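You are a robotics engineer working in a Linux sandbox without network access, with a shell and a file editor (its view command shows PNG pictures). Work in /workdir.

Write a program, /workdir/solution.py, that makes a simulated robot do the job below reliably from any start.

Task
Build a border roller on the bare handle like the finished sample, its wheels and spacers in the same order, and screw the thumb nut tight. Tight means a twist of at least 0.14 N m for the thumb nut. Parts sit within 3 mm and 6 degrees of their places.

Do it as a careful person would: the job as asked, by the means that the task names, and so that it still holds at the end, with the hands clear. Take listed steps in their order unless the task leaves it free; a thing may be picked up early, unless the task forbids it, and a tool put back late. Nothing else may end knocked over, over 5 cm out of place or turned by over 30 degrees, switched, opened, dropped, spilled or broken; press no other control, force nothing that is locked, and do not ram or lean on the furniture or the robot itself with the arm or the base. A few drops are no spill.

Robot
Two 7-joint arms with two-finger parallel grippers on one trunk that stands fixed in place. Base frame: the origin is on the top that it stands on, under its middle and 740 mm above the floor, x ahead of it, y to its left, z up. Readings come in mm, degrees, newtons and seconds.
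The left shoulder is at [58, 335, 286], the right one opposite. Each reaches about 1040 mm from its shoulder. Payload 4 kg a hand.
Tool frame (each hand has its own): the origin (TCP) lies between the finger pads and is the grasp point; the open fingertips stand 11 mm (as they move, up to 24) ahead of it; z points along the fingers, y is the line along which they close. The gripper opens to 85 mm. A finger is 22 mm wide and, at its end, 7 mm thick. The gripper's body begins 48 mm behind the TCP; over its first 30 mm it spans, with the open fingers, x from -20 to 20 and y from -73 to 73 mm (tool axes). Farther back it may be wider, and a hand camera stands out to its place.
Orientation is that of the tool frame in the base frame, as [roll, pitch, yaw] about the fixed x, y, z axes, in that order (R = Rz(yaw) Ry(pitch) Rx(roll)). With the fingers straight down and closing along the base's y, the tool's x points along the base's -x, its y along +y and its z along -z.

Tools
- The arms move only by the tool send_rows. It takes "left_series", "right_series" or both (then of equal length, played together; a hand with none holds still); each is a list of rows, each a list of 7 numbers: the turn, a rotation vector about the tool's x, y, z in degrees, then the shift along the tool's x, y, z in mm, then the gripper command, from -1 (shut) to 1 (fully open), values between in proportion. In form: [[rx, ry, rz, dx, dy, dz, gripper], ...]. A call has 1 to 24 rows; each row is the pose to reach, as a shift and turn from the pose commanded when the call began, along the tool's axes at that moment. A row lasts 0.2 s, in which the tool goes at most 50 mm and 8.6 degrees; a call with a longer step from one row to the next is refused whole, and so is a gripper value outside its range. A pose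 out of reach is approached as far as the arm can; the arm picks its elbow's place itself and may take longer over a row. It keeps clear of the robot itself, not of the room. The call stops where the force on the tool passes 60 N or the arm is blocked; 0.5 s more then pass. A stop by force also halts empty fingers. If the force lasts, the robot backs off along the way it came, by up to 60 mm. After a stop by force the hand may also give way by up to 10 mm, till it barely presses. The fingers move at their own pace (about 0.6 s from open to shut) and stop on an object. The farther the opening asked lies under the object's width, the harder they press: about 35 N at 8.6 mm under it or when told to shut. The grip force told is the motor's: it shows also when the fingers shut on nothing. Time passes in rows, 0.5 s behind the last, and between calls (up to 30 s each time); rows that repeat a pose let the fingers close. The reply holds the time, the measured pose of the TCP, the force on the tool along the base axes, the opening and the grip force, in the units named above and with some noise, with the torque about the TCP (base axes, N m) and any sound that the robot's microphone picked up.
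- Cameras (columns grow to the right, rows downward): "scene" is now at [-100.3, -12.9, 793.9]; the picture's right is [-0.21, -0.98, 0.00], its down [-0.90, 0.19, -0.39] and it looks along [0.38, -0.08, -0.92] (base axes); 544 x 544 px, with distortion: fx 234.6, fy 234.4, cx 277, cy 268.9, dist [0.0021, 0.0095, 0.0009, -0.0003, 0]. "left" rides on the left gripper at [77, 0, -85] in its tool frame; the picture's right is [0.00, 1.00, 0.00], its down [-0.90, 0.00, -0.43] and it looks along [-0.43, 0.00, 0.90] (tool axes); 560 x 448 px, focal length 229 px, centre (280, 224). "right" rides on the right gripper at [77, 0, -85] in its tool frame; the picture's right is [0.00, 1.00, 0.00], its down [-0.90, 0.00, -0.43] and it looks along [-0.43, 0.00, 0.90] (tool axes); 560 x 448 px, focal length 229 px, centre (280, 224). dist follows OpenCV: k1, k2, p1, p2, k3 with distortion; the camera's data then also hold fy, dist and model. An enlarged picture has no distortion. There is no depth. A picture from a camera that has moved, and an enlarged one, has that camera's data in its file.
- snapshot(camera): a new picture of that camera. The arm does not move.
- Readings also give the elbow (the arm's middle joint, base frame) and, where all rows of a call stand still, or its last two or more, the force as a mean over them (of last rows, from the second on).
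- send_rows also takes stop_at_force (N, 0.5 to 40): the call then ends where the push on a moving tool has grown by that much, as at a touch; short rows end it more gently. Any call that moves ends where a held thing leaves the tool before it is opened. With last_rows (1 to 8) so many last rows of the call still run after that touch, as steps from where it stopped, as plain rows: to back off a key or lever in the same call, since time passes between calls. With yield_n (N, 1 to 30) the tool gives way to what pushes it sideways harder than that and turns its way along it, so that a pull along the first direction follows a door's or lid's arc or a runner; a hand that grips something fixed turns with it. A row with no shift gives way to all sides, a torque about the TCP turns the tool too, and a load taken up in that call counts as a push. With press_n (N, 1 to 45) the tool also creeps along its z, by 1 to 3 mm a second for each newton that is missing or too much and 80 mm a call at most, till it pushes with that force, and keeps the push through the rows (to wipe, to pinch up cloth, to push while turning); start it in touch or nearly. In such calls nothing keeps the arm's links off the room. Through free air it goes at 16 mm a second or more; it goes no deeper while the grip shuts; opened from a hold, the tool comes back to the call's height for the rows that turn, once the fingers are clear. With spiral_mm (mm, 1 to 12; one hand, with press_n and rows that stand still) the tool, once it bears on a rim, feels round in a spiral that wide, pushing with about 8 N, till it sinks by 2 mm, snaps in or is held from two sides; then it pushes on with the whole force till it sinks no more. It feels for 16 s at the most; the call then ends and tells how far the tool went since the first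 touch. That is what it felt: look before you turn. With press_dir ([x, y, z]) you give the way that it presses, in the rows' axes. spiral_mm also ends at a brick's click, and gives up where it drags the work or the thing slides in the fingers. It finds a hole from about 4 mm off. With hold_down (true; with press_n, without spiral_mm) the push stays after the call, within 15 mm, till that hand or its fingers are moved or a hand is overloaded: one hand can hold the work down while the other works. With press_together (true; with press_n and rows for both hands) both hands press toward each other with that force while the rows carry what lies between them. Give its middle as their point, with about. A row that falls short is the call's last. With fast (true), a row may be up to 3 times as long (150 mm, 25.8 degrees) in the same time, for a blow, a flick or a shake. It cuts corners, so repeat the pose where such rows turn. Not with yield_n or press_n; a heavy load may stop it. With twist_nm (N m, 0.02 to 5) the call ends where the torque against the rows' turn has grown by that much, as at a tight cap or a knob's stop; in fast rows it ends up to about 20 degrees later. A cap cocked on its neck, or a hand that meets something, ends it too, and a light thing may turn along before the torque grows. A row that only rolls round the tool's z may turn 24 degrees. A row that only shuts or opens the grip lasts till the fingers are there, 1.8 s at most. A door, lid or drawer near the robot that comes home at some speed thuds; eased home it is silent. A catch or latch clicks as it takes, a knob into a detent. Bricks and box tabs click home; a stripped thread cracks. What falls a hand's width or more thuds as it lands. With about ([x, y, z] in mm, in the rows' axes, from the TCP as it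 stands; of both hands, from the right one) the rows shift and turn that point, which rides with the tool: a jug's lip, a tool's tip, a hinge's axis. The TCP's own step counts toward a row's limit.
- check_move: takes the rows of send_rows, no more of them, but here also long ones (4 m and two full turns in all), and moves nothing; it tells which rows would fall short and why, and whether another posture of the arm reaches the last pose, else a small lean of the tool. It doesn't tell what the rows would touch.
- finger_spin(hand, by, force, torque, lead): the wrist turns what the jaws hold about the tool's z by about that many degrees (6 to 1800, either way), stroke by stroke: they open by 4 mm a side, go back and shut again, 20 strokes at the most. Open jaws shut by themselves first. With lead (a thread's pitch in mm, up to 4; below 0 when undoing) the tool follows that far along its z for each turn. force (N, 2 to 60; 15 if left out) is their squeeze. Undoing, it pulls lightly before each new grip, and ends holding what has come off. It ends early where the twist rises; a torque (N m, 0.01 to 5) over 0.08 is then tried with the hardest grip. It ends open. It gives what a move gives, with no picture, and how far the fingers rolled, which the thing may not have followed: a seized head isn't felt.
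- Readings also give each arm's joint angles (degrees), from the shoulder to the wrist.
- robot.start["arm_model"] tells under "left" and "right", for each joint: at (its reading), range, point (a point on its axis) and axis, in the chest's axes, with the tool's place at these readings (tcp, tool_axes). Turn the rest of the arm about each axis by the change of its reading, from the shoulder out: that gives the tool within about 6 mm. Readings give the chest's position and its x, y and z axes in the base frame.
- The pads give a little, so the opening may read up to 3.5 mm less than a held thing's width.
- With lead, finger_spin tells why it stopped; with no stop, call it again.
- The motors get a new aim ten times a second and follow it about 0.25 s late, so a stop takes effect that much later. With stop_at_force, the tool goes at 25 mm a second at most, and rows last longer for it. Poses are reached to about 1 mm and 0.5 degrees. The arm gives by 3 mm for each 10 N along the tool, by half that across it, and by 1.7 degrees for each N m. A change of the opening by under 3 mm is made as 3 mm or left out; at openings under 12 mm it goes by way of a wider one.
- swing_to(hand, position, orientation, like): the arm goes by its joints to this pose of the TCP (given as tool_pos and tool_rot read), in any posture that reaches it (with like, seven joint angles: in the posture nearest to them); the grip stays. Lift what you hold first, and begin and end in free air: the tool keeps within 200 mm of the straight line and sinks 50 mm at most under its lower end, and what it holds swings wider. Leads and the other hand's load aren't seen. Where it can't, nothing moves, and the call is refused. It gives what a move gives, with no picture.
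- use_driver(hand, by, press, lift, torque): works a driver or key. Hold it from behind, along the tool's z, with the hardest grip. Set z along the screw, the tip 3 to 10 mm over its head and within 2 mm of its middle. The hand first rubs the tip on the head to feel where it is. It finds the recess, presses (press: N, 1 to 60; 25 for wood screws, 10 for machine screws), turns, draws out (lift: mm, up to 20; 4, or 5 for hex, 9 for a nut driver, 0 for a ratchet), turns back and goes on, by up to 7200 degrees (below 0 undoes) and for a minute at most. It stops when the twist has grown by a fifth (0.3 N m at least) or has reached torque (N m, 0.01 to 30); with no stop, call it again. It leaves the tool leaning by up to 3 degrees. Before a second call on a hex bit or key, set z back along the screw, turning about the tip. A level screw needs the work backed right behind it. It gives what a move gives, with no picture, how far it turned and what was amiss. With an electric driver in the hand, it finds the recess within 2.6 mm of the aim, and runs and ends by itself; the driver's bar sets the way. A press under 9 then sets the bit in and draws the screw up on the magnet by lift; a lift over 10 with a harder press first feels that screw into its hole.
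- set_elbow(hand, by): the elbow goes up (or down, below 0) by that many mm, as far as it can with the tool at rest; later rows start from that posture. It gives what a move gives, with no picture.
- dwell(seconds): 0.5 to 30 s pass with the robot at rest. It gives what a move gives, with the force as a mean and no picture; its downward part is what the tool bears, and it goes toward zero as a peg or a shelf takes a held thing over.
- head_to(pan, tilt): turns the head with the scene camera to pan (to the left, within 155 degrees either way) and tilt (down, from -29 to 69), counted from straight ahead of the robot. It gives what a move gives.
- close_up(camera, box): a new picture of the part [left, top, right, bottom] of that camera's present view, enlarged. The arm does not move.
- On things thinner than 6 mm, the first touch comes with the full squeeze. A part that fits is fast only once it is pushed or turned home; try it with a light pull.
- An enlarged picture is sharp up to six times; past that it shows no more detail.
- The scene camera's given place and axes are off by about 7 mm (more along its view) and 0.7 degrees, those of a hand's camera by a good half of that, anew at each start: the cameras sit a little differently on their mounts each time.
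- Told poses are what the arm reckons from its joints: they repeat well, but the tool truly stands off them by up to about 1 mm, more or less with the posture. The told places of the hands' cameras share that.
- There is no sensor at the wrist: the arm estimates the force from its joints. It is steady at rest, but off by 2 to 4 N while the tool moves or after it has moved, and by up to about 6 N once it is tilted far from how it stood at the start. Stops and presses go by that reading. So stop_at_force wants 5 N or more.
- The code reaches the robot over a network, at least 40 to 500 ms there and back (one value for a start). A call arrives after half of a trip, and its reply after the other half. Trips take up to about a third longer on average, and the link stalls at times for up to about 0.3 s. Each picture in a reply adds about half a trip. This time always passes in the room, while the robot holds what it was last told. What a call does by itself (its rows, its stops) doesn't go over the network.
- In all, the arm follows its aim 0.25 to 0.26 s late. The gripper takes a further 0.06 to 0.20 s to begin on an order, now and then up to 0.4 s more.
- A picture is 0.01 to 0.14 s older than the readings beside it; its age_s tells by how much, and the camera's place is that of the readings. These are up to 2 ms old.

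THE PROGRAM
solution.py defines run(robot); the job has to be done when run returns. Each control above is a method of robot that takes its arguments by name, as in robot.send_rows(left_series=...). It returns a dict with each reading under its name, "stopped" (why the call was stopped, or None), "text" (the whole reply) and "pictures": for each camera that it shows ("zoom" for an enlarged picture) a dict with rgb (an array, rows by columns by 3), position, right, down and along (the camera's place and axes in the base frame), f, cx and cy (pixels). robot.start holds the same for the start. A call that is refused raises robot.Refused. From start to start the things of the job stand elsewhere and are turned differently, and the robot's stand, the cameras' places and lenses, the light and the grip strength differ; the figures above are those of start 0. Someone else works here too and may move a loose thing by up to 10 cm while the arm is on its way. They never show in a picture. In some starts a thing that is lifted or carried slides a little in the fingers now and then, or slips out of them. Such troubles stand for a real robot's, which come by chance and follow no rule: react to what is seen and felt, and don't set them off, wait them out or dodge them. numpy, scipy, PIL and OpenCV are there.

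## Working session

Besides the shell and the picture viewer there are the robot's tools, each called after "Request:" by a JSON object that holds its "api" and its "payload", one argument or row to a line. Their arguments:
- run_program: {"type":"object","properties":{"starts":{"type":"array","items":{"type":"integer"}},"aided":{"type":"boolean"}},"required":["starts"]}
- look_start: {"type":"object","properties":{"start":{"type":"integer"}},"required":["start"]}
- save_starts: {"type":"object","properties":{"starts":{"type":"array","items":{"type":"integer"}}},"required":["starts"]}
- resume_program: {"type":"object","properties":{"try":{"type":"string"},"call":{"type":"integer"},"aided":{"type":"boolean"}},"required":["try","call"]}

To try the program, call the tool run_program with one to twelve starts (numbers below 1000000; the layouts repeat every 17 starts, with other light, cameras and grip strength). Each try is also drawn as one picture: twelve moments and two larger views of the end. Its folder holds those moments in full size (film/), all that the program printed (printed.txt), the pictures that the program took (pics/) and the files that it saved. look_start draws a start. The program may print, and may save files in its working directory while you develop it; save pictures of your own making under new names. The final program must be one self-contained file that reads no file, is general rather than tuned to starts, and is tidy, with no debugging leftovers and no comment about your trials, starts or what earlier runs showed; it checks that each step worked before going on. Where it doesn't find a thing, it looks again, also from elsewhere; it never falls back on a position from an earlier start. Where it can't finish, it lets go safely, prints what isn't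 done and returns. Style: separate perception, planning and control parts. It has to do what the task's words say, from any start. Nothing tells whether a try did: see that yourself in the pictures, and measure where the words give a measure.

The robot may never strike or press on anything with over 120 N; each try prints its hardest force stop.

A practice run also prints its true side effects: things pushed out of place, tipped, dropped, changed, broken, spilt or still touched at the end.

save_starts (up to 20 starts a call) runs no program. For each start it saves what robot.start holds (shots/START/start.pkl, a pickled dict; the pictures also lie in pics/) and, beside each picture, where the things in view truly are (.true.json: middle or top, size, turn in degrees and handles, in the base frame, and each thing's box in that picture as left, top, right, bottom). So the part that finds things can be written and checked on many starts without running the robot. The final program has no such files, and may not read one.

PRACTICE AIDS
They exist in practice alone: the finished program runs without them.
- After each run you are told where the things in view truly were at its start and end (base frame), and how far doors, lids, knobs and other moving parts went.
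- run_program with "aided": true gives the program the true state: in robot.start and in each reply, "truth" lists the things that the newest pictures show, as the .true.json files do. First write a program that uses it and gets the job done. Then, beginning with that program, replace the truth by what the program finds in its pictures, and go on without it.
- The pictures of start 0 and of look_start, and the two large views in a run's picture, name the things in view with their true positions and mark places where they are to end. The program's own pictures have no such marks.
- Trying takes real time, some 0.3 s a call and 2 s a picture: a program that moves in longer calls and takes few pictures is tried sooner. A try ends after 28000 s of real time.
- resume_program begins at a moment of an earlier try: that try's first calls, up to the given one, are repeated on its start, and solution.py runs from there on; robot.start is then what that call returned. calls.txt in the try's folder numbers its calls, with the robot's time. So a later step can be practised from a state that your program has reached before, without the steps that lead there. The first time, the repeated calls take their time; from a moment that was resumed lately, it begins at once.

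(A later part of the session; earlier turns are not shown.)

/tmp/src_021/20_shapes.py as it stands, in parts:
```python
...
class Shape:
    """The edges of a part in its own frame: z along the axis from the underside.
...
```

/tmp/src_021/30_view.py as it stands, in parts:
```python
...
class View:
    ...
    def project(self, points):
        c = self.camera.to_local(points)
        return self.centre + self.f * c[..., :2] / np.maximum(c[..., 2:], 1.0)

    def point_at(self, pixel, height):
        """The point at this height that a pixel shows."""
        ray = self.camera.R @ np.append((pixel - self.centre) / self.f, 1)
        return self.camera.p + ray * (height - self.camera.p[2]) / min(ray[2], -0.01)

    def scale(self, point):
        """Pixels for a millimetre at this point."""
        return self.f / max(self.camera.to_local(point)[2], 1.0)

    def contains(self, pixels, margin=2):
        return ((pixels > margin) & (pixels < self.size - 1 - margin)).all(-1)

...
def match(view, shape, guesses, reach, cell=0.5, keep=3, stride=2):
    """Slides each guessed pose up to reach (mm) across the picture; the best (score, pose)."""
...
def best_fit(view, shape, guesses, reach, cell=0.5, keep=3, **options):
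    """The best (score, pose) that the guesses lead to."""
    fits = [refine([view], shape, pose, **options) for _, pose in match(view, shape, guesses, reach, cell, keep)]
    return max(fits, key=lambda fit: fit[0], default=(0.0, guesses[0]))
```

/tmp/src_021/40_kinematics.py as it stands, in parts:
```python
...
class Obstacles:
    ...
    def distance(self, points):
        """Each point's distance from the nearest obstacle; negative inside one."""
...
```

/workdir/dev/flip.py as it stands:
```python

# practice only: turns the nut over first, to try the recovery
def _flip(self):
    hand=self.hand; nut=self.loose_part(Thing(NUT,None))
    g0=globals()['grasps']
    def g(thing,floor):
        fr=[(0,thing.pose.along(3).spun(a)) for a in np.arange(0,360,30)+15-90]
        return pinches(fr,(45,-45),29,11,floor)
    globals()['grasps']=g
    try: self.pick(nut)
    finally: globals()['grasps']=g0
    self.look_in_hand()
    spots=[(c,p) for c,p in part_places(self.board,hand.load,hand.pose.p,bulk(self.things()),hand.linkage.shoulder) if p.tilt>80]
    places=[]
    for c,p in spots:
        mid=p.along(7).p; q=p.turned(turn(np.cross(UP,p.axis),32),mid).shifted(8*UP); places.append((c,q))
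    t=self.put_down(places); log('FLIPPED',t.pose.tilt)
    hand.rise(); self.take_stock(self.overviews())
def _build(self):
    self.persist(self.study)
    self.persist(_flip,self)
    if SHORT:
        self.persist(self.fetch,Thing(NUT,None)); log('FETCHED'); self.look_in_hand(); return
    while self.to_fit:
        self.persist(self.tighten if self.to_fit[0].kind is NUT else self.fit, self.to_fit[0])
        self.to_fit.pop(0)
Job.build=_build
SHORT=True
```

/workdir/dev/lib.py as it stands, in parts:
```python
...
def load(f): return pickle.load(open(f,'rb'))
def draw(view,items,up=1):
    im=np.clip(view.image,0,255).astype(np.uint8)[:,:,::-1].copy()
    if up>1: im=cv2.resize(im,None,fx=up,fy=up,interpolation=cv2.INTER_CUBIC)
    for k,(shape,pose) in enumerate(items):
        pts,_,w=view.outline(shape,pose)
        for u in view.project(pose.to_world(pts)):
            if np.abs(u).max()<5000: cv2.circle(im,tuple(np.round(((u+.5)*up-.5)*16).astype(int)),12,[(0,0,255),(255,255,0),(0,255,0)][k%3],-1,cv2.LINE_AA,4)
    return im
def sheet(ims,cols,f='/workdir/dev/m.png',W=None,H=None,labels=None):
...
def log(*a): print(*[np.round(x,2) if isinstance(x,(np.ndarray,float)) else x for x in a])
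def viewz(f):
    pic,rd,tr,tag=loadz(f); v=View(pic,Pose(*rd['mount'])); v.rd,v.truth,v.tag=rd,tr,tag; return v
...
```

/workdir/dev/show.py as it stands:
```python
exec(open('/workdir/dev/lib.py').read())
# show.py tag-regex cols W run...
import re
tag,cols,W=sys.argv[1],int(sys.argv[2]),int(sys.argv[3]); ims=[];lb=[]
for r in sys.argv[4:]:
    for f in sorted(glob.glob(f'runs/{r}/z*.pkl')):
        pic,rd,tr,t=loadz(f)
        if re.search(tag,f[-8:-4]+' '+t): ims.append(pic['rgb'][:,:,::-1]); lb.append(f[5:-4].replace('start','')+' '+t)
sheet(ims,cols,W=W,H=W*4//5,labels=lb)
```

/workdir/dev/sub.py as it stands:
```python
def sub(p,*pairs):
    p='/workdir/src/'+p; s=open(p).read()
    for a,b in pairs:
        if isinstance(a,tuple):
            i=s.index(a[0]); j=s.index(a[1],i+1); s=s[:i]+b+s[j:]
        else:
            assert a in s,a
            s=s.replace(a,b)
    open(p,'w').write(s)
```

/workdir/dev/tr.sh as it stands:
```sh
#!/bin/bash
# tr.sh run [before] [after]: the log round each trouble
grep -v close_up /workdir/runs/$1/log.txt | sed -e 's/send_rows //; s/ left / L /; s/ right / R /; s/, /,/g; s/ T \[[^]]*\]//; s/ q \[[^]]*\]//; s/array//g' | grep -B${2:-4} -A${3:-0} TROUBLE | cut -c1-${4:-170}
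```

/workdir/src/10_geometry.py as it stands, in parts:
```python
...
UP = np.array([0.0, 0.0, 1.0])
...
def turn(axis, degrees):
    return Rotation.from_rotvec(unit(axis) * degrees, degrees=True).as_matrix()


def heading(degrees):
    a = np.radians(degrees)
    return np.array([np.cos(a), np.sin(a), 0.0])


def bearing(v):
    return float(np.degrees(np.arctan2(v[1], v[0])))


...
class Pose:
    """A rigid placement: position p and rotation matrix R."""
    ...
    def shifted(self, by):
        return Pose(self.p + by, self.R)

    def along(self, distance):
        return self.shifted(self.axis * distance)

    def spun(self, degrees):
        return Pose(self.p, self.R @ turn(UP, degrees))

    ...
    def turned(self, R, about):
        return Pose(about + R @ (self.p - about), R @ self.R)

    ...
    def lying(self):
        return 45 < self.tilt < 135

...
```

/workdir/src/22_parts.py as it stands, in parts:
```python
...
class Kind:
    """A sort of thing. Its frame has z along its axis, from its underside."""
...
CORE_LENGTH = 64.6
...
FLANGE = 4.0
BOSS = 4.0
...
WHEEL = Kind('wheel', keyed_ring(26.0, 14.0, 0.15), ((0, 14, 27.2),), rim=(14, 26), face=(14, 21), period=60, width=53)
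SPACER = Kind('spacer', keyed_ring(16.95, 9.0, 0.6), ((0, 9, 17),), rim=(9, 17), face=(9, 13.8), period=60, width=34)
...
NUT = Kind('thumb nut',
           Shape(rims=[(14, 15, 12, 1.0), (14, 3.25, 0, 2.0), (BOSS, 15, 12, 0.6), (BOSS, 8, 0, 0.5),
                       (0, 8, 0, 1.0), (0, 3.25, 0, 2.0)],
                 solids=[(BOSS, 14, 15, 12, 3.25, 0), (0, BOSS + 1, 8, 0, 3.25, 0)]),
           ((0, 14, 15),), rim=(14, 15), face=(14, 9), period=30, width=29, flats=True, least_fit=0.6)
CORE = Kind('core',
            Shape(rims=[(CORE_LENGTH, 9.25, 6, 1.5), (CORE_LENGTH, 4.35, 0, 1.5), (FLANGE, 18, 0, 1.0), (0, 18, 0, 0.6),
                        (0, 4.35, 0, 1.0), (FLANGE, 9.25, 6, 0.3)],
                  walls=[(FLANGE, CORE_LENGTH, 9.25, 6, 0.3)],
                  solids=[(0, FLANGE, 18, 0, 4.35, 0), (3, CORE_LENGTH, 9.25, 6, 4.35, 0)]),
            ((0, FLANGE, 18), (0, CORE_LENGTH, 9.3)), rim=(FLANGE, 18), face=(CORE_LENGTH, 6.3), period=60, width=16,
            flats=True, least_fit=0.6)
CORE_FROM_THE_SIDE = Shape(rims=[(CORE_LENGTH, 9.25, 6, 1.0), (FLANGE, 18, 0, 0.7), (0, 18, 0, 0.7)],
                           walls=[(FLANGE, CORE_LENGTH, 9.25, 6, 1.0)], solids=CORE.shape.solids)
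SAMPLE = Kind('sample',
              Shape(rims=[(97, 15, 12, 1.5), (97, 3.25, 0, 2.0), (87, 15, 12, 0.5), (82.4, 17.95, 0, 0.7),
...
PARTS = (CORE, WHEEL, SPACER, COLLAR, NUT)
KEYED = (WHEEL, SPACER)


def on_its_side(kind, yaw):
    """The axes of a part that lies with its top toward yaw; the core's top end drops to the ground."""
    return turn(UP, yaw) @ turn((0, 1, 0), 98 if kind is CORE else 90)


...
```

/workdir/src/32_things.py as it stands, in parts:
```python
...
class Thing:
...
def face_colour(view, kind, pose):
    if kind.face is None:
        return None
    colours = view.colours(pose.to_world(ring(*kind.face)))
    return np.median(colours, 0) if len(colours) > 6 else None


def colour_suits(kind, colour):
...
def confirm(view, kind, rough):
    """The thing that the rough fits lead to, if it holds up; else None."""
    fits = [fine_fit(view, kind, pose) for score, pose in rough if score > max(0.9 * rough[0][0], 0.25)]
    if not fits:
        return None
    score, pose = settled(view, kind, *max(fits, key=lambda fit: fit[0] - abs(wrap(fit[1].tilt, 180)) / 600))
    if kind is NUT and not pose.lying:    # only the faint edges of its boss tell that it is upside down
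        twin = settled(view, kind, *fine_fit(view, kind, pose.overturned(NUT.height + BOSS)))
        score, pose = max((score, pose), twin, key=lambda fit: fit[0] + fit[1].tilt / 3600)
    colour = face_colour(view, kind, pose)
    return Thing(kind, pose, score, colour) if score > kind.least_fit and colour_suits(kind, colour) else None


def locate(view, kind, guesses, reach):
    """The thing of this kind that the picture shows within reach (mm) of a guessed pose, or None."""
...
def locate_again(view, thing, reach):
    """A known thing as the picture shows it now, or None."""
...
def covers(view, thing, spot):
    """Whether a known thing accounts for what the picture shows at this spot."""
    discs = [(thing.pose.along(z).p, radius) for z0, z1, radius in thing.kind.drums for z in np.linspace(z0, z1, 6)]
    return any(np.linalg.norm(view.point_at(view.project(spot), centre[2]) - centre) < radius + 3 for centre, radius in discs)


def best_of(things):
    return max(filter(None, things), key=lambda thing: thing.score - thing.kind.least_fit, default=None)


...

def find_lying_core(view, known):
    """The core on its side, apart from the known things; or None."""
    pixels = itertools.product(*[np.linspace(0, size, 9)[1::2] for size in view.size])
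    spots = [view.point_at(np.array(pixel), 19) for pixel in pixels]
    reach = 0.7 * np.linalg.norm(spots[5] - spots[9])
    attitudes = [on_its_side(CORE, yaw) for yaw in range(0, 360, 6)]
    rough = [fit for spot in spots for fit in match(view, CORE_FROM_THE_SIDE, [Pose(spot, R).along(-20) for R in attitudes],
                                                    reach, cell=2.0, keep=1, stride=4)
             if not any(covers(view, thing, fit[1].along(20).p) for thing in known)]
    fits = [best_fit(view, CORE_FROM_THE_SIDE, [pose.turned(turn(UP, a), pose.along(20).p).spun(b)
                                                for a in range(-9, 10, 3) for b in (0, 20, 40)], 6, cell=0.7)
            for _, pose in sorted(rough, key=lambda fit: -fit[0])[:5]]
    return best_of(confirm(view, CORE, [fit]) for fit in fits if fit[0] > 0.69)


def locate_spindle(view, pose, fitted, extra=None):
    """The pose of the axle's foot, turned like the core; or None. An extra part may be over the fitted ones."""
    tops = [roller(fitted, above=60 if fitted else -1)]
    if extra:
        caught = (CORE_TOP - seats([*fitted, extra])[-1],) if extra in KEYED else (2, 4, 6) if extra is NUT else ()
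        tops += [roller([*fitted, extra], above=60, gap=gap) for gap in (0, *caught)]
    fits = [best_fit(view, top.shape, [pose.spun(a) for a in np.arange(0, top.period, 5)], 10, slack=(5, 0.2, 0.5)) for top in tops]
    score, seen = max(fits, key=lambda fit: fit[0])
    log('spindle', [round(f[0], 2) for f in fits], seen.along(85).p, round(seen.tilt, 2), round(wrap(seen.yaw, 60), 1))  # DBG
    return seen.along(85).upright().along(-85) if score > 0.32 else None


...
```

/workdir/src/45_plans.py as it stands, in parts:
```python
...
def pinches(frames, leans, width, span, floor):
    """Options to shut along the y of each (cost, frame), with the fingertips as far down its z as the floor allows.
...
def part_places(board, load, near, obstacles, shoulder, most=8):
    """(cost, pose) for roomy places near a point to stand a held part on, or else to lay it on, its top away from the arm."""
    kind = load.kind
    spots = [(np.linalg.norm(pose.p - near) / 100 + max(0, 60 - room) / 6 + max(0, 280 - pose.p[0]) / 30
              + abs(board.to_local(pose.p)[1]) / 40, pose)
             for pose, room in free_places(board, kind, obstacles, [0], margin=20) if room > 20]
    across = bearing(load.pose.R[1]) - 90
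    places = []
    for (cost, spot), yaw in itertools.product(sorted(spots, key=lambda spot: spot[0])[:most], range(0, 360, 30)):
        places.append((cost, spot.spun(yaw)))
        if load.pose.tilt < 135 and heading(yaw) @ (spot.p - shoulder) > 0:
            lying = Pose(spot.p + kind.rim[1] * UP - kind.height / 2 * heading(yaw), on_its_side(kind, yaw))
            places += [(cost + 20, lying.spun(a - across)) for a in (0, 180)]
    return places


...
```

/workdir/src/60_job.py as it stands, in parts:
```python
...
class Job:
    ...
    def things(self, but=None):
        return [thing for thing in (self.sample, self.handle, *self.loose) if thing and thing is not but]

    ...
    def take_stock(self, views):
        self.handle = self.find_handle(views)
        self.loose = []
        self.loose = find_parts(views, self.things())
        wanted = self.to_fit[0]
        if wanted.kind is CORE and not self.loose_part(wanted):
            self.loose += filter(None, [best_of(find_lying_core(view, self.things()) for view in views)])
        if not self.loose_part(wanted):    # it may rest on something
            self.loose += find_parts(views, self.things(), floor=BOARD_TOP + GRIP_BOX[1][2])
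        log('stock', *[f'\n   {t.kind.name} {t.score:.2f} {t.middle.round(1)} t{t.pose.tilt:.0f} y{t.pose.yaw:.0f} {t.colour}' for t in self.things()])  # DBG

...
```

```bash
cd /workdir; for s in 2 4; do dev/tr.sh 023_start$s 7 0 150 | head -40; echo; done; grep -E "again|option|held|FLIP|TROUBLE" runs/023_start6/log.txt | grep -v close_up| sed 's/array//' | cut -c1-150 | head -30;  python3 dev/show.py 'again|held' 6 320 '023_start6'
```

```text
   wheel 0.78 [ 130.4 -131.8   15. ] t0 y1 [ 50. 103.  74.]
option 7.8 [461.71  51.3   32.16] lean 45 yaw 80 open 47
# 28 60.0 L  [456.9,23.8,129.8] [179.9,45.1,-100.6] F [-3.7,1.9,1.8] w 85.1 0.1 
again thumb nut (0.94,([465.25, 63.03,  8.56]),0.3,34.4)
option 7.6 [462.79  50.56  32.71] lean 45 yaw 80 open 47
# 30 62.0 L  [457.0,22.3,61.2] [-179.6,45.2,-100.1] F [-2.5,0.4,0.0] w 47.1 0.1 
again thumb nut None
TROUBLE the thumb nut is not where it was
--
# 45 91.8 L  [410.7,64.8,60.3] [180.0,-45.3,-125.9] F [2.4,-1.8,-3.4] w 47.1 0.2 
again thumb nut (0.95,([387.67, 31.38,  8.  ]),0.0,39.4)
# 47 93.0 L  [403.8,54.9,47.9] [-180.0,-45.2,-125.7] F [2.8,-2.7,-0.3] w 47.1 0.1 
# 48 94.6 L {'stop_at_force': 7.0} [395.2,42.3,32.4] [179.6,-44.7,-125.0] F [2.8,-1.8,-3.6] w 47.1 0.2 
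# 49 96.0 L  [395.0,41.9,32.2] [179.6,-44.7,-125.0] F [2.3,-0.2,-4.3] w 28.9 31.0 
# 50 97.0 L  [394.2,42.1,64.3] [179.6,-44.7,-125.1] F [2.3,-1.1,-3.6] w 28.9 30.6 
held 0.86 [-8.21 -0.01 26.42] [ 40.05   0.08 -40.97] was [-7.91 -0.21 26.22] [ 40.3    0.28 -40.73]
TROUBLE the L hand has no room to work
--
# 73 139.9 L  [440.6,95.4,59.3] [179.9,-45.2,-134.8] F [2.9,-1.3,-3.6] w 47.1 0.1 
again thumb nut (0.94,([411.84, 66.58,  8.  ]),0.0,0.0)
# 75 141.0 L  [432.5,87.0,47.9] [179.9,-45.1,-134.7] F [2.3,-3.6,-3.2] w 47.1 0.0 
# 76 142.7 L {'stop_at_force': 7.0} [421.2,75.1,32.0] [179.9,-45.1,-134.7] F [0.6,-0.8,-3.3] w 47.1 0.0 
# 77 144.1 L  [421.4,75.3,32.1] [179.9,-45.0,-134.7] F [0.6,-1.2,-3.4] w 28.9 30.1 
# 78 145.1 L  [421.2,75.9,64.0] [179.9,-45.0,-134.7] F [1.8,1.5,-4.8] w 28.9 31.1 
held 0.84 [-8.11 -0.36 26.77] [ 40.19   0.15 -40.84] was [-7.9   0.62 26.18] [ 40.52   0.07 -40.52]
TROUBLE the L hand has no room to work
--
# 99 185.4 L  [430.4,99.1,59.9] [-179.9,-45.2,-165.2] F [2.2,-2.3,-3.8] w 47.1 0.1 
again thumb nut (0.95,([391.03, 88.36,  8.  ]),0.0,-0.0)
# 101 186.6 L  [418.6,95.7,48.1] [-180.0,-45.1,-165.1] F [0.3,-0.1,-0.6] w 47.1 0.1 
# 102 188.2 L {'stop_at_force': 7.0} [402.9,91.8,31.5] [-179.9,-45.1,-165.1] F [-0.2,-1.3,-2.6] w 47.1 0.1 
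# 103 189.8 L  [403.0,91.5,32.3] [-179.9,-45.1,-165.1] F [-0.1,-1.4,-1.7] w 28.9 31.2 
# 104 190.8 L  [403.0,91.4,63.9] [-179.9,-45.0,-165.1] F [0.3,-2.1,-3.7] w 28.9 30.9 
held 0.81 [-8.47 -0.5  25.97] [ 40.18   0.16 -40.85] was [-8.47  0.09 25.92] [ 40.58  -0.07 -40.45]
TROUBLE the L hand has no room to work
--
   wheel 0.76 [ 130.3 -132.2   15. ] t0 y1 [ 50.  102.   73.5]
option 7.9 [402.74  57.76  32.16] lean 45 yaw 46 open 47
# 123 230.1 L  [382.8,37.2,129.5] [179.8,45.0,-134.5] F [-2.7,2.4,-1.4] w 85.1 0.1 
again thumb nut (0.96,([412.09, 65.24,  8.59]),0.2,0.2)

# 30 74.3 L  [443.1,10.6,59.8] [-179.8,45.3,-89.8] F [-1.2,-1.7,2.9] w 47.3 0.0 
again thumb nut (0.9,([442.88, 51.33,  7.99]),0.0,15.0)
# 32 76.2 L  [443.3,22.8,47.8] [-179.7,45.1,-89.7] F [-1.8,-2.2,0.9] w 47.3 0.1 
# 33 78.2 L {'stop_at_force': 7.0} [442.7,39.3,32.0] [-179.8,45.1,-89.8] F [0.8,-2.0,2.2] w 47.3 0.2 
# 34 80.1 L  [443.0,38.8,32.3] [179.7,44.8,-90.3] F [0.5,-3.4,1.8] w 29.3 25.7 
# 35 81.5 L  [442.7,39.0,64.0] [179.6,44.8,-90.3] F [1.9,-2.0,-0.9] w 29.3 25.9 
held 0.86 [ 7.75 -1.07 26.57] [-40.32  -0.51 -40.71] was [ 8.23  0.05 26.08] [-40.38   0.22 -40.66]
TROUBLE the L hand has no room to work
--
# 56 130.3 L  [567.8,217.7,60.6] [179.9,45.0,-134.4] F [-1.6,-1.0,1.8] w 47.3 0.1 
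again thumb nut (0.9,([595.37,247.29,  7.98]),0.0,30.6)
# 58 132.2 L  [576.0,226.8,48.0] [179.9,45.0,-134.4] F [-1.9,-4.0,1.5] w 47.3 0.1 
# 59 134.2 L {'stop_at_force': 7.0} [587.0,238.1,31.8] [179.9,44.9,-134.4] F [-0.2,-1.0,2.1] w 47.3 0.0 
# 60 136.1 L  [587.0,238.0,32.2] [-180.0,45.0,-134.4] F [-1.0,-1.0,3.3] w 28.8 26.4 
# 61 137.5 L  [586.1,238.5,64.1] [-180.0,44.9,-134.4] F [-2.3,-1.7,-0.4] w 28.8 26.0 
held 0.86 [ 7.83 -1.27 26.93] [-40.38   0.03 -40.65] was [ 8.29  0.52 25.95] [-40.52   0.   -40.51]
TROUBLE the L hand has no room to work
--
# 82 186.8 L  [568.2,217.2,60.4] [-179.9,45.2,-134.2] F [-2.4,-1.4,3.1] w 47.3 0.2 
again thumb nut (0.9,([595.51,246.95,  7.99]),0.0,30.6)
# 84 188.8 L  [575.7,227.2,47.3] [180.0,45.0,-134.3] F [-2.7,-1.7,3.7] w 47.3 0.1 
# 85 190.7 L {'stop_at_force': 7.0} [587.0,237.9,32.4] [-179.9,45.1,-134.2] F [-1.2,-1.5,2.9] w 47.3 0.1 
# 86 192.7 L  [586.8,237.8,32.8] [-179.9,45.1,-134.2] F [-1.2,-1.6,3.1] w 28.8 26.3 
# 87 194.0 L  [586.7,237.2,64.6] [-179.9,45.0,-134.3] F [-2.1,-1.3,0.1] w 28.8 25.4 
held 0.86 [ 8.08 -0.98 27.84] [-40.47  -0.06 -40.57] was [ 8.66  0.17 26.46] [-40.59  -0.07 -40.45]
TROUBLE the L hand has no room to work
--
   wheel 0.74 [ 213.  -148.1   15. ] t0 y54 [ 75.  137.5  96.5]
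option 7.9 [588.38 238.71  32.16] lean 45 yaw 46 open 47
# 106 238.7 L  [568.4,217.9,129.7] [179.9,44.9,-134.2] F [-1.3,-0.6,1.8] w 85.1 0.1 
again thumb nut (0.92,([595.63,246.23,  8.  ]),0.0,0.7)
option 7.5 [586.78 237.15  32.16] lean 45 yaw 46 open 47
# 108 241.6 L  [567.4,216.4,59.1] [179.8,45.0,-134.3] F [0.8,-2.5,0.8] w 47.3 0.1 
again thumb nut None
TROUBLE the thumb nut is not where it was
--
# 125 281.1 L  [571.5,230.7,60.6] [-180.0,-45.1,-134.8] F [-1.1,-1.9,0.5] w 47.3 0.1 
again thumb nut (0.93,([542.43,201.44,  8.01]),0.0,-0.0)
# 127 283.1 L  [562.5,221.5,48.1] [179.9,-45.0,-134.8] F [-1.6,1.4,0.7] w 47.3 0.2 
# 128 285.0 L {'stop_at_force': 7.0} [551.3,210.2,32.4] [179.9,-45.0,-134.7] F [0.1,-1.9,0.4] w 47.3 0.1 

option 8.5 [460.71  92.19  32.16] lean 45 yaw 16 open 47
again thumb nut (0.93, ([448.67,  89.1 ,   8.  ]), 0.0, 1.4)
option 7.7 [460.83  92.68  32.16] lean 45 yaw 16 open 47
again thumb nut (0.94, ([448.68,  88.86,   8.66]), 0.1, 1.6)
held 0.8 [-8.21  1.09 25.98] [ 40.52  -1.07 -40.5 ] was [-8.09 -0.04 25.66] [ 40.59  -0.1  -40.45]
option 130.1 [445.68  70.62  86.03] lean 77 yaw 57 open 45
FLIPPED 122.0
option 73.8 [462.11  85.82  31.48] lean 50 yaw 30 open 47
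again thumb nut (0.83, ([449.81,  78.66,  22.  ]), 180.0, 15.0)
option 73.3 [462.34  85.9   31.48] lean 50 yaw 30 open 47
again thumb nut (0.81, ([449.45,  78.53,  22.01]), 180.0, 15.0)
held 0.75 [ 1.91  0.88 16.89] [-44.07   0.53  36.62] was [ 1.73  0.07 16.9 ] [-44.02   0.07  36.68]
option 22.2 [458.91 106.59  37.2 ] lean 40 yaw 59 open 45
option 38.8 [467.66 123.35  40.52] lean 20 yaw 60 open 47
again thumb nut (0.6, ([463.49, 116.8 ,  23.49]), 86.9, -40.3)
option 36.8 [468.23 125.07  41.41] lean 20 yaw 60 open 47
again thumb nut None
TROUBLE the thumb nut is not where it was
TROUBLE the thumb nut is nowhere in sight
TROUBLE the thumb nut is nowhere in sight
TROUBLE the thumb nut is nowhere in sight
TROUBLE the thumb nut is nowhere in sight
TROUBLE the thumb nut is nowhere in sight
```

View /workdir/dev/m.png

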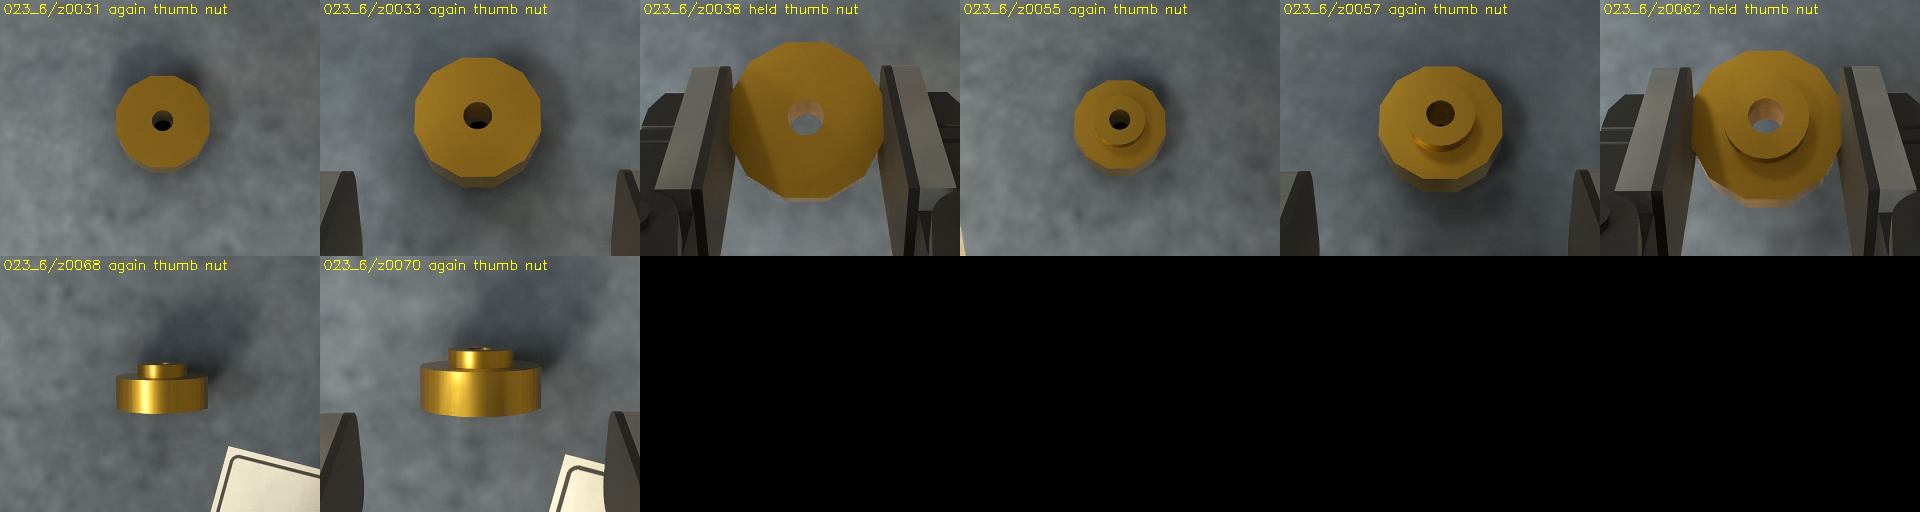

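```bash
cd /workdir; cat > /tmp/e9.py <<'E'
import sys; sys.path.insert(0,'dev')
from sub import sub
sub('22_parts.py',
("""                 solids=[(BOSS, 14, 15, 12, 3.25, 0), (0, BOSS + 1""","""                 walls=[(BOSS, 14, 14.9, 0, 0.6), (0, BOSS, 8, 0, 0.6)],
                 solids=[(BOSS, 14, 15, 12, 3.25, 0), (0, BOSS + 1"""),
(("CORE_FROM_THE_SIDE =","SAMPLE = Kind("),""),
("KEYED = (WHEEL, SPACER)\n","""KEYED = (WHEEL, SPACER)
SIDE_VIEWS = {    # the edges that mark out a part that has fallen over
    CORE: Shape(rims=[(CORE_LENGTH, 9.25, 6, 1.0), (FLANGE, 18, 0, 0.7), (0, 18, 0, 0.7)],
                walls=[(FLANGE, CORE_LENGTH, 9.25, 6, 1.0)], solids=CORE.shape.solids),
    NUT: Shape(rims=[(14, 15, 12, 1.0), (BOSS, 15, 12, 0.6), (0, 8, 0, 1.5)],
               walls=[(BOSS, 14, 15, 0, 4.0), (0, BOSS, 8, 0, 4.0)], solids=NUT.shape.solids)}
"""))
sub('32_things.py',
(("def find_lying_core","def locate_spindle"),'''def find_lying(view, kind, known):
    """A part of this kind on its side, apart from the known things; or None."""
    shape, middle = SIDE_VIEWS[kind], min(kind.height / 2, 20)
    pixels = itertools.product(*[np.linspace(0, size, 9)[1::2] for size in view.size])
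    spots = [view.point_at(np.array(pixel), 19) for pixel in pixels]
    reach = 0.7 * np.linalg.norm(spots[5] - spots[9])
    attitudes = [on_its_side(kind, yaw) for yaw in range(0, 360, 6)]
    rough = [fit for spot in spots
             for fit in match(view, shape, [Pose(spot, R).along(-middle) for R in attitudes], reach, cell=2.0, keep=1, stride=3)
             if not any(covers(view, thing, fit[1].along(middle).p) for thing in known)]
    fits = [best_fit(view, shape, [pose.turned(turn(UP, a), pose.along(middle).p).spun(b)
                                   for a in range(-9, 10, 3) for b in (0, 20, 40)], 6, cell=0.7)
            for _, pose in sorted(rough, key=lambda fit: -fit[0])[:5]]
    return best_of(confirm(view, kind, [fit]) for fit in fits if fit[0] > 0.69)


'''))
sub('60_job.py',
("if wanted.kind is CORE and not","if wanted.kind in SIDE_VIEWS and not"),
("find_lying_core(view, self.things())","find_lying(view, wanted.kind, self.things())"))
sub('45_plans.py',
("""            places += [(cost + 20, lying.spun(a - across)) for a in (0, 180)]
""","""            way_back = spot.p + np.outer([60, 100, 140], heading(yaw) + UP)
            hindrance = max(0, 100 - obstacles.distance(way_back).min()) / 3
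            places += [(cost + 20 + hindrance, lying.spun(a - across)) for a in (0, 180)]
"""))
E
python3 /tmp/e9.py
cat > /tmp/t.py <<'E'
exec(open('/workdir/dev/lib.py').read())
import re,random,multiprocessing as mp
for n in (68,70):
    v=viewz(f'runs/023_start6/z{n:04d}.pkl'); t=[t for t in v.truth if t['name']=='thumb nut'][0]
    s=locate_again(v,Thing(NUT,Pose(np.array(t['centre'])+[2,1,0],on_its_side(NUT,57)).along(-7)),10); print(t['centre'],t['tilt'],s and (s.score,s.middle,s.pose.tilt,bearing(s.pose.axis),s.colour))
def one(f):
    view=viewz(f); tr=[t for t in view.truth if t['name']=='thumb nut' and 60<t.get('tilt',0)<120]
    kind=NUT;shape, middle = SIDE_VIEWS[kind], min(kind.height / 2, 20)
    pixels = itertools.product(*[np.linspace(0, size, 9)[1::2] for size in view.size])
    spots = [view.point_at(np.array(pixel), 19) for pixel in pixels]
    reach = 0.7 * np.linalg.norm(spots[5] - spots[9])
    attitudes = [on_its_side(kind, yaw) for yaw in range(0, 360, 6)]
    rough = [fit for spot in spots for fit in match(view, shape, [Pose(spot, R).along(-middle) for R in attitudes], reach, cell=2.0, keep=1, stride=3)]
    out=[]
    for k,(s,pose) in enumerate(sorted(rough, key=lambda fit: -fit[0])[:8]):
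        fit=best_fit(view, shape, [pose.turned(turn(UP, a), pose.along(middle).p).spun(b) for a in range(-9, 10, 3) for b in (0, 20, 40)], 6, cell=0.7)
        c=confirm(view,kind,[fit]); p=fit[1]
        good=bool(tr) and np.linalg.norm((p.along(7).p-tr[0]['centre'])[:2])<7
        out.append((good,k,round(s,2),round(fit[0],2),c and (round(c.score,2),round(bearing(c.pose.axis)),c.colour)))
    inview=bool(tr) and view.contains(view.project(np.array(tr[0]['centre'])),25*view.scale(np.array(tr[0]['centre'])))
    return f,inview,out
pos=[];neg=[]
for run in sorted(glob.glob('runs/02[123]_*')):
    for m in re.findall(r'# (\d+) close_up left survey',open(run+'/log.txt').read()):
        f=f'{run}/z{int(m):04d}.pkl'; tr=load(f)[2]
        (pos if [t for t in tr if t['name']=='thumb nut' and 60<t.get('tilt',0)<120] else neg).append(f)
random.seed(0); neg=random.sample(neg,110); pos=pos[:12]
bad=[]
with mp.Pool(2) as p:
    for f,inview,out in p.imap(one,pos+neg):
        g=[o for o in out if o[0]]
        if inview or g: print(f[5:],inview,max(g,key=lambda o:o[3]) if g else None)
        bad+=[(o[3],f[5:],o) for o in out if not o[0] and o[4]]
for b in sorted(bad,key=lambda b:-b[0])[:8]: print(b)
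E
export OMP_NUM_THREADS=1 OPENBLAS_NUM_THREADS=1; python3 /tmp/t.py | sed 's/array//g; s/, dtype=float32//'
```

```text
[467.0, 121.0, 23.0] 90 (0.6107539021100238, ([467.11, 122.88,  22.14]), 87.50728526647404, 60.2415793387542, ([133.5,  99.5,  27.5]))
[467.0, 121.0, 23.0] 90 None
023_start6/z0075.pkl True (True, 5, 0.38, 0.54, None)
023_start6/z0077.pkl True (True, 0, 0.41, 0.7, (0.61, -119, ([58.5, 46. , 13. ])))
023_start6/z0085.pkl True (True, 6, 0.38, 0.54, None)
023_start6/z0087.pkl True None
(0.71, '023_start6/z0087.pkl', (False, 0, 0.39, 0.71, (0.62, -120, ([56. , 44. , 14.5]))))
(0.61, '022_start16/z0101.pkl', (False, 2, 0.39, 0.61, (0.63, 134, ([68.5, 60. , 53. ]))))
(0.6, '022_start6/z0494.pkl', (False, 0, 0.49, 0.6, (0.64, -134, ([58., 53., 47.]))))
(0.57, '023_start6/z0083.pkl', (False, 1, 0.48, 0.57, (0.68, 45, ([77. , 70. , 56.5]))))
(0.56, '023_start6/z0083.pkl', (False, 0, 0.49, 0.56, (0.64, -135, ([66. , 60. , 52.5]))))
(0.56, '022_start6/z0396.pkl', (False, 3, 0.41, 0.56, (0.75, 178, ([78., 61., 25.]))))
(0.56, '022_start11/z0400.pkl', (False, 0, 0.44, 0.56, (0.68, 177, ([100.,  76.,  37.]))))
(0.56, '022_start6/z0494.pkl', (False, 2, 0.44, 0.56, (0.68, -135, ([88.5, 81. , 66.5]))))
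```

```bash
cd /workdir; cat > /tmp/t.py <<'E'
exec(open('/workdir/dev/lib.py').read())
ims=[]
for n in (68,70,77,75):
    v=viewz(f'runs/023_start6/z{n:04d}.pkl'); t=[t for t in v.truth if t['name']=='thumb nut'][0]
    p=Pose(np.array(t['centre'])+[0,0,0],on_its_side(NUT,60)).along(-7)
    for shape in (NUT.shape,SIDE_VIEWS[NUT]):
        s,q=best_fit(v,shape,[p.spun(a) for a in range(0,30,5)],4); print(n,round(s,2),q.along(7).p,q.tilt,bearing(q.axis))
    up=2 if n<72 else 6
    im=draw(v,[(NUT.shape,q)],up); u=(v.project(q.along(7).p)*up).astype(int); im=cv2.copyMakeBorder(im,250,250,250,250,0); ims.append(im[u[1]+50:u[1]+450,u[0]:u[0]+500])
sheet(ims,4)
E
python3 /tmp/t.py
```

```text
68 0.61 [467.17 122.92  21.63] 87.4954076975775 60.159789899692704
68 0.72 [467.07 122.7   19.94] 89.90803519765677 59.924711276462
70 0.51 [467.12 122.63  22.17] 87.89080581183316 60.11423408380506
70 0.72 [466.97 122.33  21.3 ] 90.26439050728054 59.85933873129955
77 0.73 [467.24 122.33  22.38] 90.42528146573675 61.168215097397926
77 0.66 [468.06 122.55  20.98] 90.27557199056804 60.18365189456498
75 0.76 [467.05 122.56  22.84] 89.55147797551054 60.589666270286116
75 0.72 [467.31 122.37  21.1 ] 89.55106957835469 60.53658573961169
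```

View /workdir/dev/m.png

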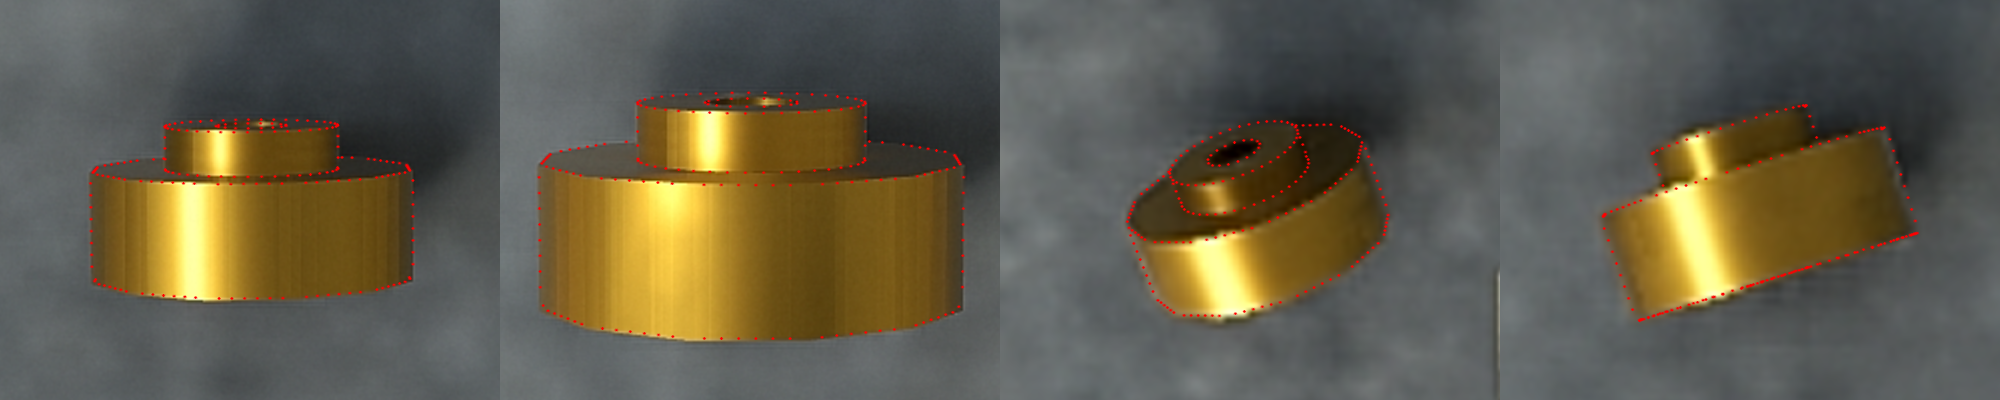

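```bash
cd /workdir; cat > /tmp/e10.py <<'E'
import sys; sys.path.insert(0,'dev')
from sub import sub
sub('32_things.py',
("""    colour = face_colour(view, kind, pose)
    return Thing(kind, pose, score, colour) if score > kind.least_fit and colour_suits(kind, colour) else None


def locate(""","""    colour, least = face_colour(view, kind, pose), kind.least_fit - 0.12 * pose.lying
    return Thing(kind, pose, score, colour) if score > least and colour_suits(kind, colour) else None


def locate("""),
("if fit[0] > 0.69)","if fit[0] > 0.68)"))
E
python3 /tmp/e10.py; export OMP_NUM_THREADS=1 OPENBLAS_NUM_THREADS=1; python3 dev/t_again.py '02[12]_*'; cat dev/t_held.py | head -30
python3 - <<'E'
s=open('/workdir/dev/flip.py').read()
s=s.replace("return pinches(fr,(45,-45),29,11,floor)","return pinches(fr,(-55,-60),29,11,floor)").replace("32),mid).shifted(8*UP)","23),mid).shifted(6*UP)")
open('/workdir/dev/flip.py','w').write(s)
E
dev/mk.sh dev/flip.py
```

```text
389 ok 370
022_start12/z0070.pkl core [431.0, 39.0, 40.0] 0 (0.91, array([429.47,  38.38,  41.96]), 0)
022_start12/z0072.pkl core [431.0, 39.0, 40.0] 0 (0.91, array([429.19,  38.16,  41.73]), 0)
exec(open('/workdir/dev/lib.py').read())
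import re
def locate_held2(view, kind, pose):
    pivot = pose.along(kind.height - 5).p
    guesses = [pose.turned(turn(view.camera.R[:, 0], a), pivot).along(-z) for a in range(-28, 29, 4) for z in range(-6, 13, 3)]
    starts = [pose] + [guess for _, guess in match(view, kind.shape, guesses, 8, cell=0.7, keep=5)]
    fits = [best_fit(view, kind.shape, [guess.spun(a) for a in np.arange(0, kind.period, 6)], 2.0, keep=1) for guess in starts]
    return max(fits, key=lambda fit: fit[0])
K={k.name:k for k in PARTS}; T1=0;n=0
for r in sys.argv[1:]:
  for run in sorted(glob.glob('runs/'+r)):
    ls=open(run+'/log.txt').read().split('\n')
    for i,l in enumerate(ls):
        if not l.startswith('held'): continue
        m=re.match(r'# (\d+) close_up left held (.*)',ls[i-1]); kind=K[m[2]]
        x=[float(a) for a in re.findall(r'-?\d+\.?\d*',l)]
        v=viewz(f'{run}/z{int(m[1]):04d}.pkl'); T=tool(v)
        exp=T@Pose(x[7:10],shortest_turn(UP,unit(x[10:13])))
        v.blockers = [(FINGER, T.shifted(T.R @ [0, side * (kind.width / 2 + 3.5), fingertip(kind.width)])) for side in (-1, 1)]
        old=T@Pose(x[1:4],shortest_turn(UP,unit(x[4:7])))
        sp=max(np.arange(0,kind.period,6),key=lambda a:match(v,kind.shape,[old.spun(a)],1)[0][0])
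        t=time.time(); s,q=locate_held2(v,kind,exp.spun(sp)); T1+=time.time()-t;n+=1
        q=T.inverse()@q
        d=np.linalg.norm(q.p-x[1:4]); dw=np.linalg.norm(q.p-x[7:10])
        if d>0.5 or abs(s-x[0])>0.05 or dw>2.5: print(run[9:],m[1],kind.name,'old',x[0],x[1:5],'new',round(s,2),q.p,round(q.axis[0]*57.3,1),'was',x[7:11])
print(T1/n,n)
```

Request:
{"api": "run_program", "payload": {
  "starts": [6,7,14],
  "aided": true
}}

```text
start 6: the program ran to its end; ended at 210 s after 80 calls; force stops 0; side effects: none; picture: runs/024_start6/film.png
truly, at the start (base frame, mm): roller handle middle [317.0, 107.0, 54.0], turned -147.0 degrees; roller core middle [367.0, 39.0, 40.0], turned 118.0 degrees; pink pattern wheel middle [582.0, 258.0, 15.0], turned -137.0 degrees; black spacer middle [134.0, -28.0, 13.0], turned -98.0 degrees; green pattern wheel middle [243.0, -163.0, 15.0], turned -122.0 degrees; black spacer middle [592.0, 159.0, 13.0], turned -32.0 degrees; yellow pattern wheel middle [172.0, 89.0, 7.0], turned 67.0 degrees; end collar middle [123.0, -200.0, 5.0], turned 147.0 degrees; thumb nut middle [448.0, 88.0, 15.0], turned -148.0 degrees; sample roller middle [486.0, 267.0, 56.0], turned 45.0 degrees; green t-shirt middle [416.0, 421.0, 23.0], its own corners (two of the hem, then the upper outer ends) [[493.0, 372.0, 2.0], [485.0, 464.0, 15.0], [439.0, 523.0, 11.0], [369.0, 325.0, 1.0]], the middle of its top edge [364.0, 520.0, 14.0], 24% lying open; roller parts board middle [371.0, 67.0, 4.0], turned 45.0 degrees; lantern post middle [613.0, 542.0, 65.0], turned 45.0 degrees; lantern post middle [574.0, 581.0, 65.0], turned 45.0 degrees; lantern post middle [653.0, 582.0, 65.0], turned 45.0 degrees; lantern post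 middle [614.0, 621.0, 65.0], turned 45.0 degrees
truly, at the end (base frame, mm): roller handle middle [317.0, 107.0, 54.0], turned -147.0 degrees; roller core middle [367.0, 39.0, 40.0], turned 118.0 degrees; pink pattern wheel middle [582.0, 258.0, 15.0], turned -137.0 degrees; black spacer middle [134.0, -28.0, 13.0], turned -98.0 degrees; green pattern wheel middle [243.0, -163.0, 15.0], turned -122.0 degrees; black spacer middle [592.0, 159.0, 13.0], turned -32.0 degrees; yellow pattern wheel middle [172.0, 89.0, 7.0], turned 67.0 degrees; end collar middle [123.0, -200.0, 5.0], turned 147.0 degrees; thumb nut middle [448.0, 88.0, 15.0], turned -148.0 degrees; green t-shirt middle [416.0, 421.0, 23.0], its own corners (two of the hem, then the upper outer ends) [[493.0, 372.0, 2.0], [485.0, 464.0, 15.0], [439.0, 523.0, 11.0], [369.0, 325.0, 1.0]], the middle of its top edge [364.0, 520.0, 14.0], 24% lying open; sample roller middle [486.0, 267.0, 56.0], turned 45.0 degrees; lantern post middle [574.0, 581.0, 65.0], turned 45.0 degrees; lantern post middle [613.0, 542.0, 65.0], turned 45.0 degrees; purple lantern panel middle [558.0, 637.0, 57.0], turned 45.0 degrees; green lantern panel middle [534.0, 661.0, 57.0], turned 45.0 degrees; purple lantern panel middle [510.0, 685.0, 57.0], turned 45.0 degrees
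Trying again: the left hand has no room to work.
Trying again: the left hand has no room to work.
Trying again: the left hand has no room to work.
Trying again: the left hand has no room to work.
Trying again: the left hand has no room to work.
Giving up: the left hand has no room to work. Not done: fitting core, wheel, spacer, wheel, spacer, wheel, end collar, thumb nut; tightening the thumb nut.

start 7: the program ran to its end; ended at 231 s after 78 calls; force stops 0; side effects: none; picture: runs/024_start7/film.png
truly, at the start (base frame, mm): roller handle middle [303.0, 58.0, 54.0], turned 139.0 degrees; roller core middle [423.0, -4.0, 40.0], turned 171.0 degrees; pink pattern wheel middle [502.0, 113.0, 15.0], turned 45.0 degrees; black spacer middle [145.0, -6.0, 11.0], turned -132.0 degrees; green pattern wheel middle [189.0, -226.0, 14.0], turned -179.0 degrees; black spacer middle [603.0, 148.0, 12.0], turned 180.0 degrees; yellow pattern wheel middle [237.0, 12.0, 15.0], turned -2.0 degrees; end collar middle [201.0, -92.0, 13.0], turned -76.0 degrees; thumb nut middle [407.0, 81.0, 15.0], turned 150.0 degrees; sample roller middle [486.0, 267.0, 56.0], turned 45.0 degrees; roller parts board middle [371.0, 67.0, 4.0], turned 45.0 degrees; green t-shirt middle [416.0, 422.0, 23.0], its own corners (two of the hem, then the upper outer ends) [[493.0, 373.0, 2.0], [485.0, 464.0, 15.0], [439.0, 523.0, 11.0], [369.0, 325.0, 1.0]], the middle of its top edge [364.0, 521.0, 14.0], 24% lying open
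truly, at the end (base frame, mm): roller handle middle [303.0, 58.0, 54.0], turned 139.0 degrees; roller core middle [423.0, -4.0, 40.0], turned 171.0 degrees; pink pattern wheel middle [502.0, 113.0, 15.0], turned 45.0 degrees; black spacer middle [145.0, -6.0, 11.0], turned -132.0 degrees; green pattern wheel middle [189.0, -226.0, 14.0], turned -179.0 degrees; black spacer middle [603.0, 148.0, 12.0], turned 180.0 degrees; yellow pattern wheel middle [237.0, 12.0, 15.0], turned -2.0 degrees; end collar middle [201.0, -92.0, 13.0], turned -76.0 degrees; thumb nut middle [407.0, 81.0, 15.0], turned 150.0 degrees; green t-shirt middle [416.0, 422.0, 23.0], its own corners (two of the hem, then the upper outer ends) [[493.0, 373.0, 2.0], [485.0, 464.0, 15.0], [439.0, 523.0, 11.0], [369.0, 325.0, 1.0]], the middle of its top edge [364.0, 521.0, 14.0], 24% lying open; sample roller middle [486.0, 267.0, 56.0], turned 45.0 degrees; lantern post middle [574.0, 581.0, 65.0], turned 45.0 degrees; lantern post middle [613.0, 542.0, 65.0], turned 45.0 degrees; purple lantern panel middle [558.0, 637.0, 57.0], turned 45.0 degrees; green lantern panel middle [534.0, 661.0, 57.0], turned 45.0 degrees; purple lantern panel middle [510.0, 685.0, 57.0], turned 45.0 degrees
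Trying again: the left hand has no room to work.
Trying again: the left hand has no room to work.
Trying again: the left hand has no room to work.
Trying again: the left hand has no room to work.
Trying again: the left hand has no room to work.
Giving up: the left hand has no room to work. Not done: fitting core, wheel, spacer, wheel, spacer, wheel, end collar, thumb nut; tightening the thumb nut.

start 14: the program ran to its end; ended at 224 s after 91 calls; force stops 0; side effects: none; picture: runs/024_start14/film.png
truly, at the start (base frame, mm): roller handle middle [231.0, 115.0, 52.0], turned 126.0 degrees; roller core middle [177.0, 52.0, 36.0], turned -10.0 degrees; pink pattern wheel middle [502.0, 113.0, 15.0], turned 45.0 degrees; black spacer middle [275.0, -81.0, 13.0], turned 112.0 degrees; green pattern wheel middle [148.0, -215.0, 7.0], turned -140.0 degrees; black spacer middle [594.0, 194.0, 13.0], turned 105.0 degrees; yellow pattern wheel middle [344.0, 0.0, 15.0], turned -125.0 degrees; end collar middle [109.0, 5.0, 5.0], turned -166.0 degrees; thumb nut middle [484.0, 34.0, 15.0], turned -11.0 degrees; sample roller middle [486.0, 267.0, 56.0], turned 45.0 degrees; green t-shirt middle [416.0, 422.0, 23.0], its own corners (two of the hem, then the upper outer ends) [[493.0, 373.0, 2.0], [485.0, 464.0, 15.0], [439.0, 523.0, 11.0], [369.0, 325.0, 1.0]], the middle of its top edge [364.0, 521.0, 14.0], 24% lying open; roller parts board middle [371.0, 67.0, 4.0], turned 45.0 degrees; lantern post middle [613.0, 542.0, 65.0], turned 45.0 degrees; lantern post middle [574.0, 581.0, 65.0], turned 45.0 degrees; lantern post middle [653.0, 582.0, 65.0], turned 45.0 degrees; lantern post middle [614.0, 621.0, 65.0], turned 45.0 degrees
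truly, at the end (base frame, mm): roller handle middle [231.0, 115.0, 52.0], turned 126.0 degrees; roller core middle [177.0, 52.0, 36.0], turned -10.0 degrees; pink pattern wheel middle [502.0, 113.0, 15.0], turned 45.0 degrees; black spacer middle [275.0, -81.0, 13.0], turned 112.0 degrees; green pattern wheel middle [148.0, -215.0, 7.0], turned -140.0 degrees; black spacer middle [594.0, 194.0, 13.0], turned 105.0 degrees; yellow pattern wheel middle [344.0, 0.0, 15.0], turned -125.0 degrees; end collar middle [109.0, 5.0, 5.0], turned -166.0 degrees; thumb nut middle [401.0, 98.0, 15.0], turned 30.0 degrees; green t-shirt middle [416.0, 422.0, 23.0], its own corners (two of the hem, then the upper outer ends) [[493.0, 373.0, 2.0], [485.0, 464.0, 15.0], [439.0, 523.0, 11.0], [369.0, 325.0, 1.0]], the middle of its top edge [364.0, 521.0, 14.0], 24% lying open; sample roller middle [486.0, 267.0, 56.0], turned 45.0 degrees; lantern post middle [574.0, 581.0, 65.0], turned 45.0 degrees; lantern post middle [613.0, 542.0, 65.0], turned 45.0 degrees; purple lantern panel middle [558.0, 637.0, 57.0], turned 45.0 degrees; green lantern panel middle [534.0, 661.0, 57.0], turned 45.0 degrees; purple lantern panel middle [510.0, 685.0, 57.0], turned 45.0 degrees
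Trying again: the thumb nut cannot be made out between the fingers.
Trying again: swing_to was refused: it found no way there; nothing moved.
Trying again: swing_to was refused: it found no way there; nothing moved.
Trying again: swing_to was refused: it found no way there; nothing moved.
Trying again: swing_to was refused: it found no way there; nothing moved.
Giving up: swing_to was refused: it found no way there; nothing moved. Not done: fitting core, wheel, spacer, wheel, spacer, wheel, end collar, thumb nut; tightening the thumb nut.
```

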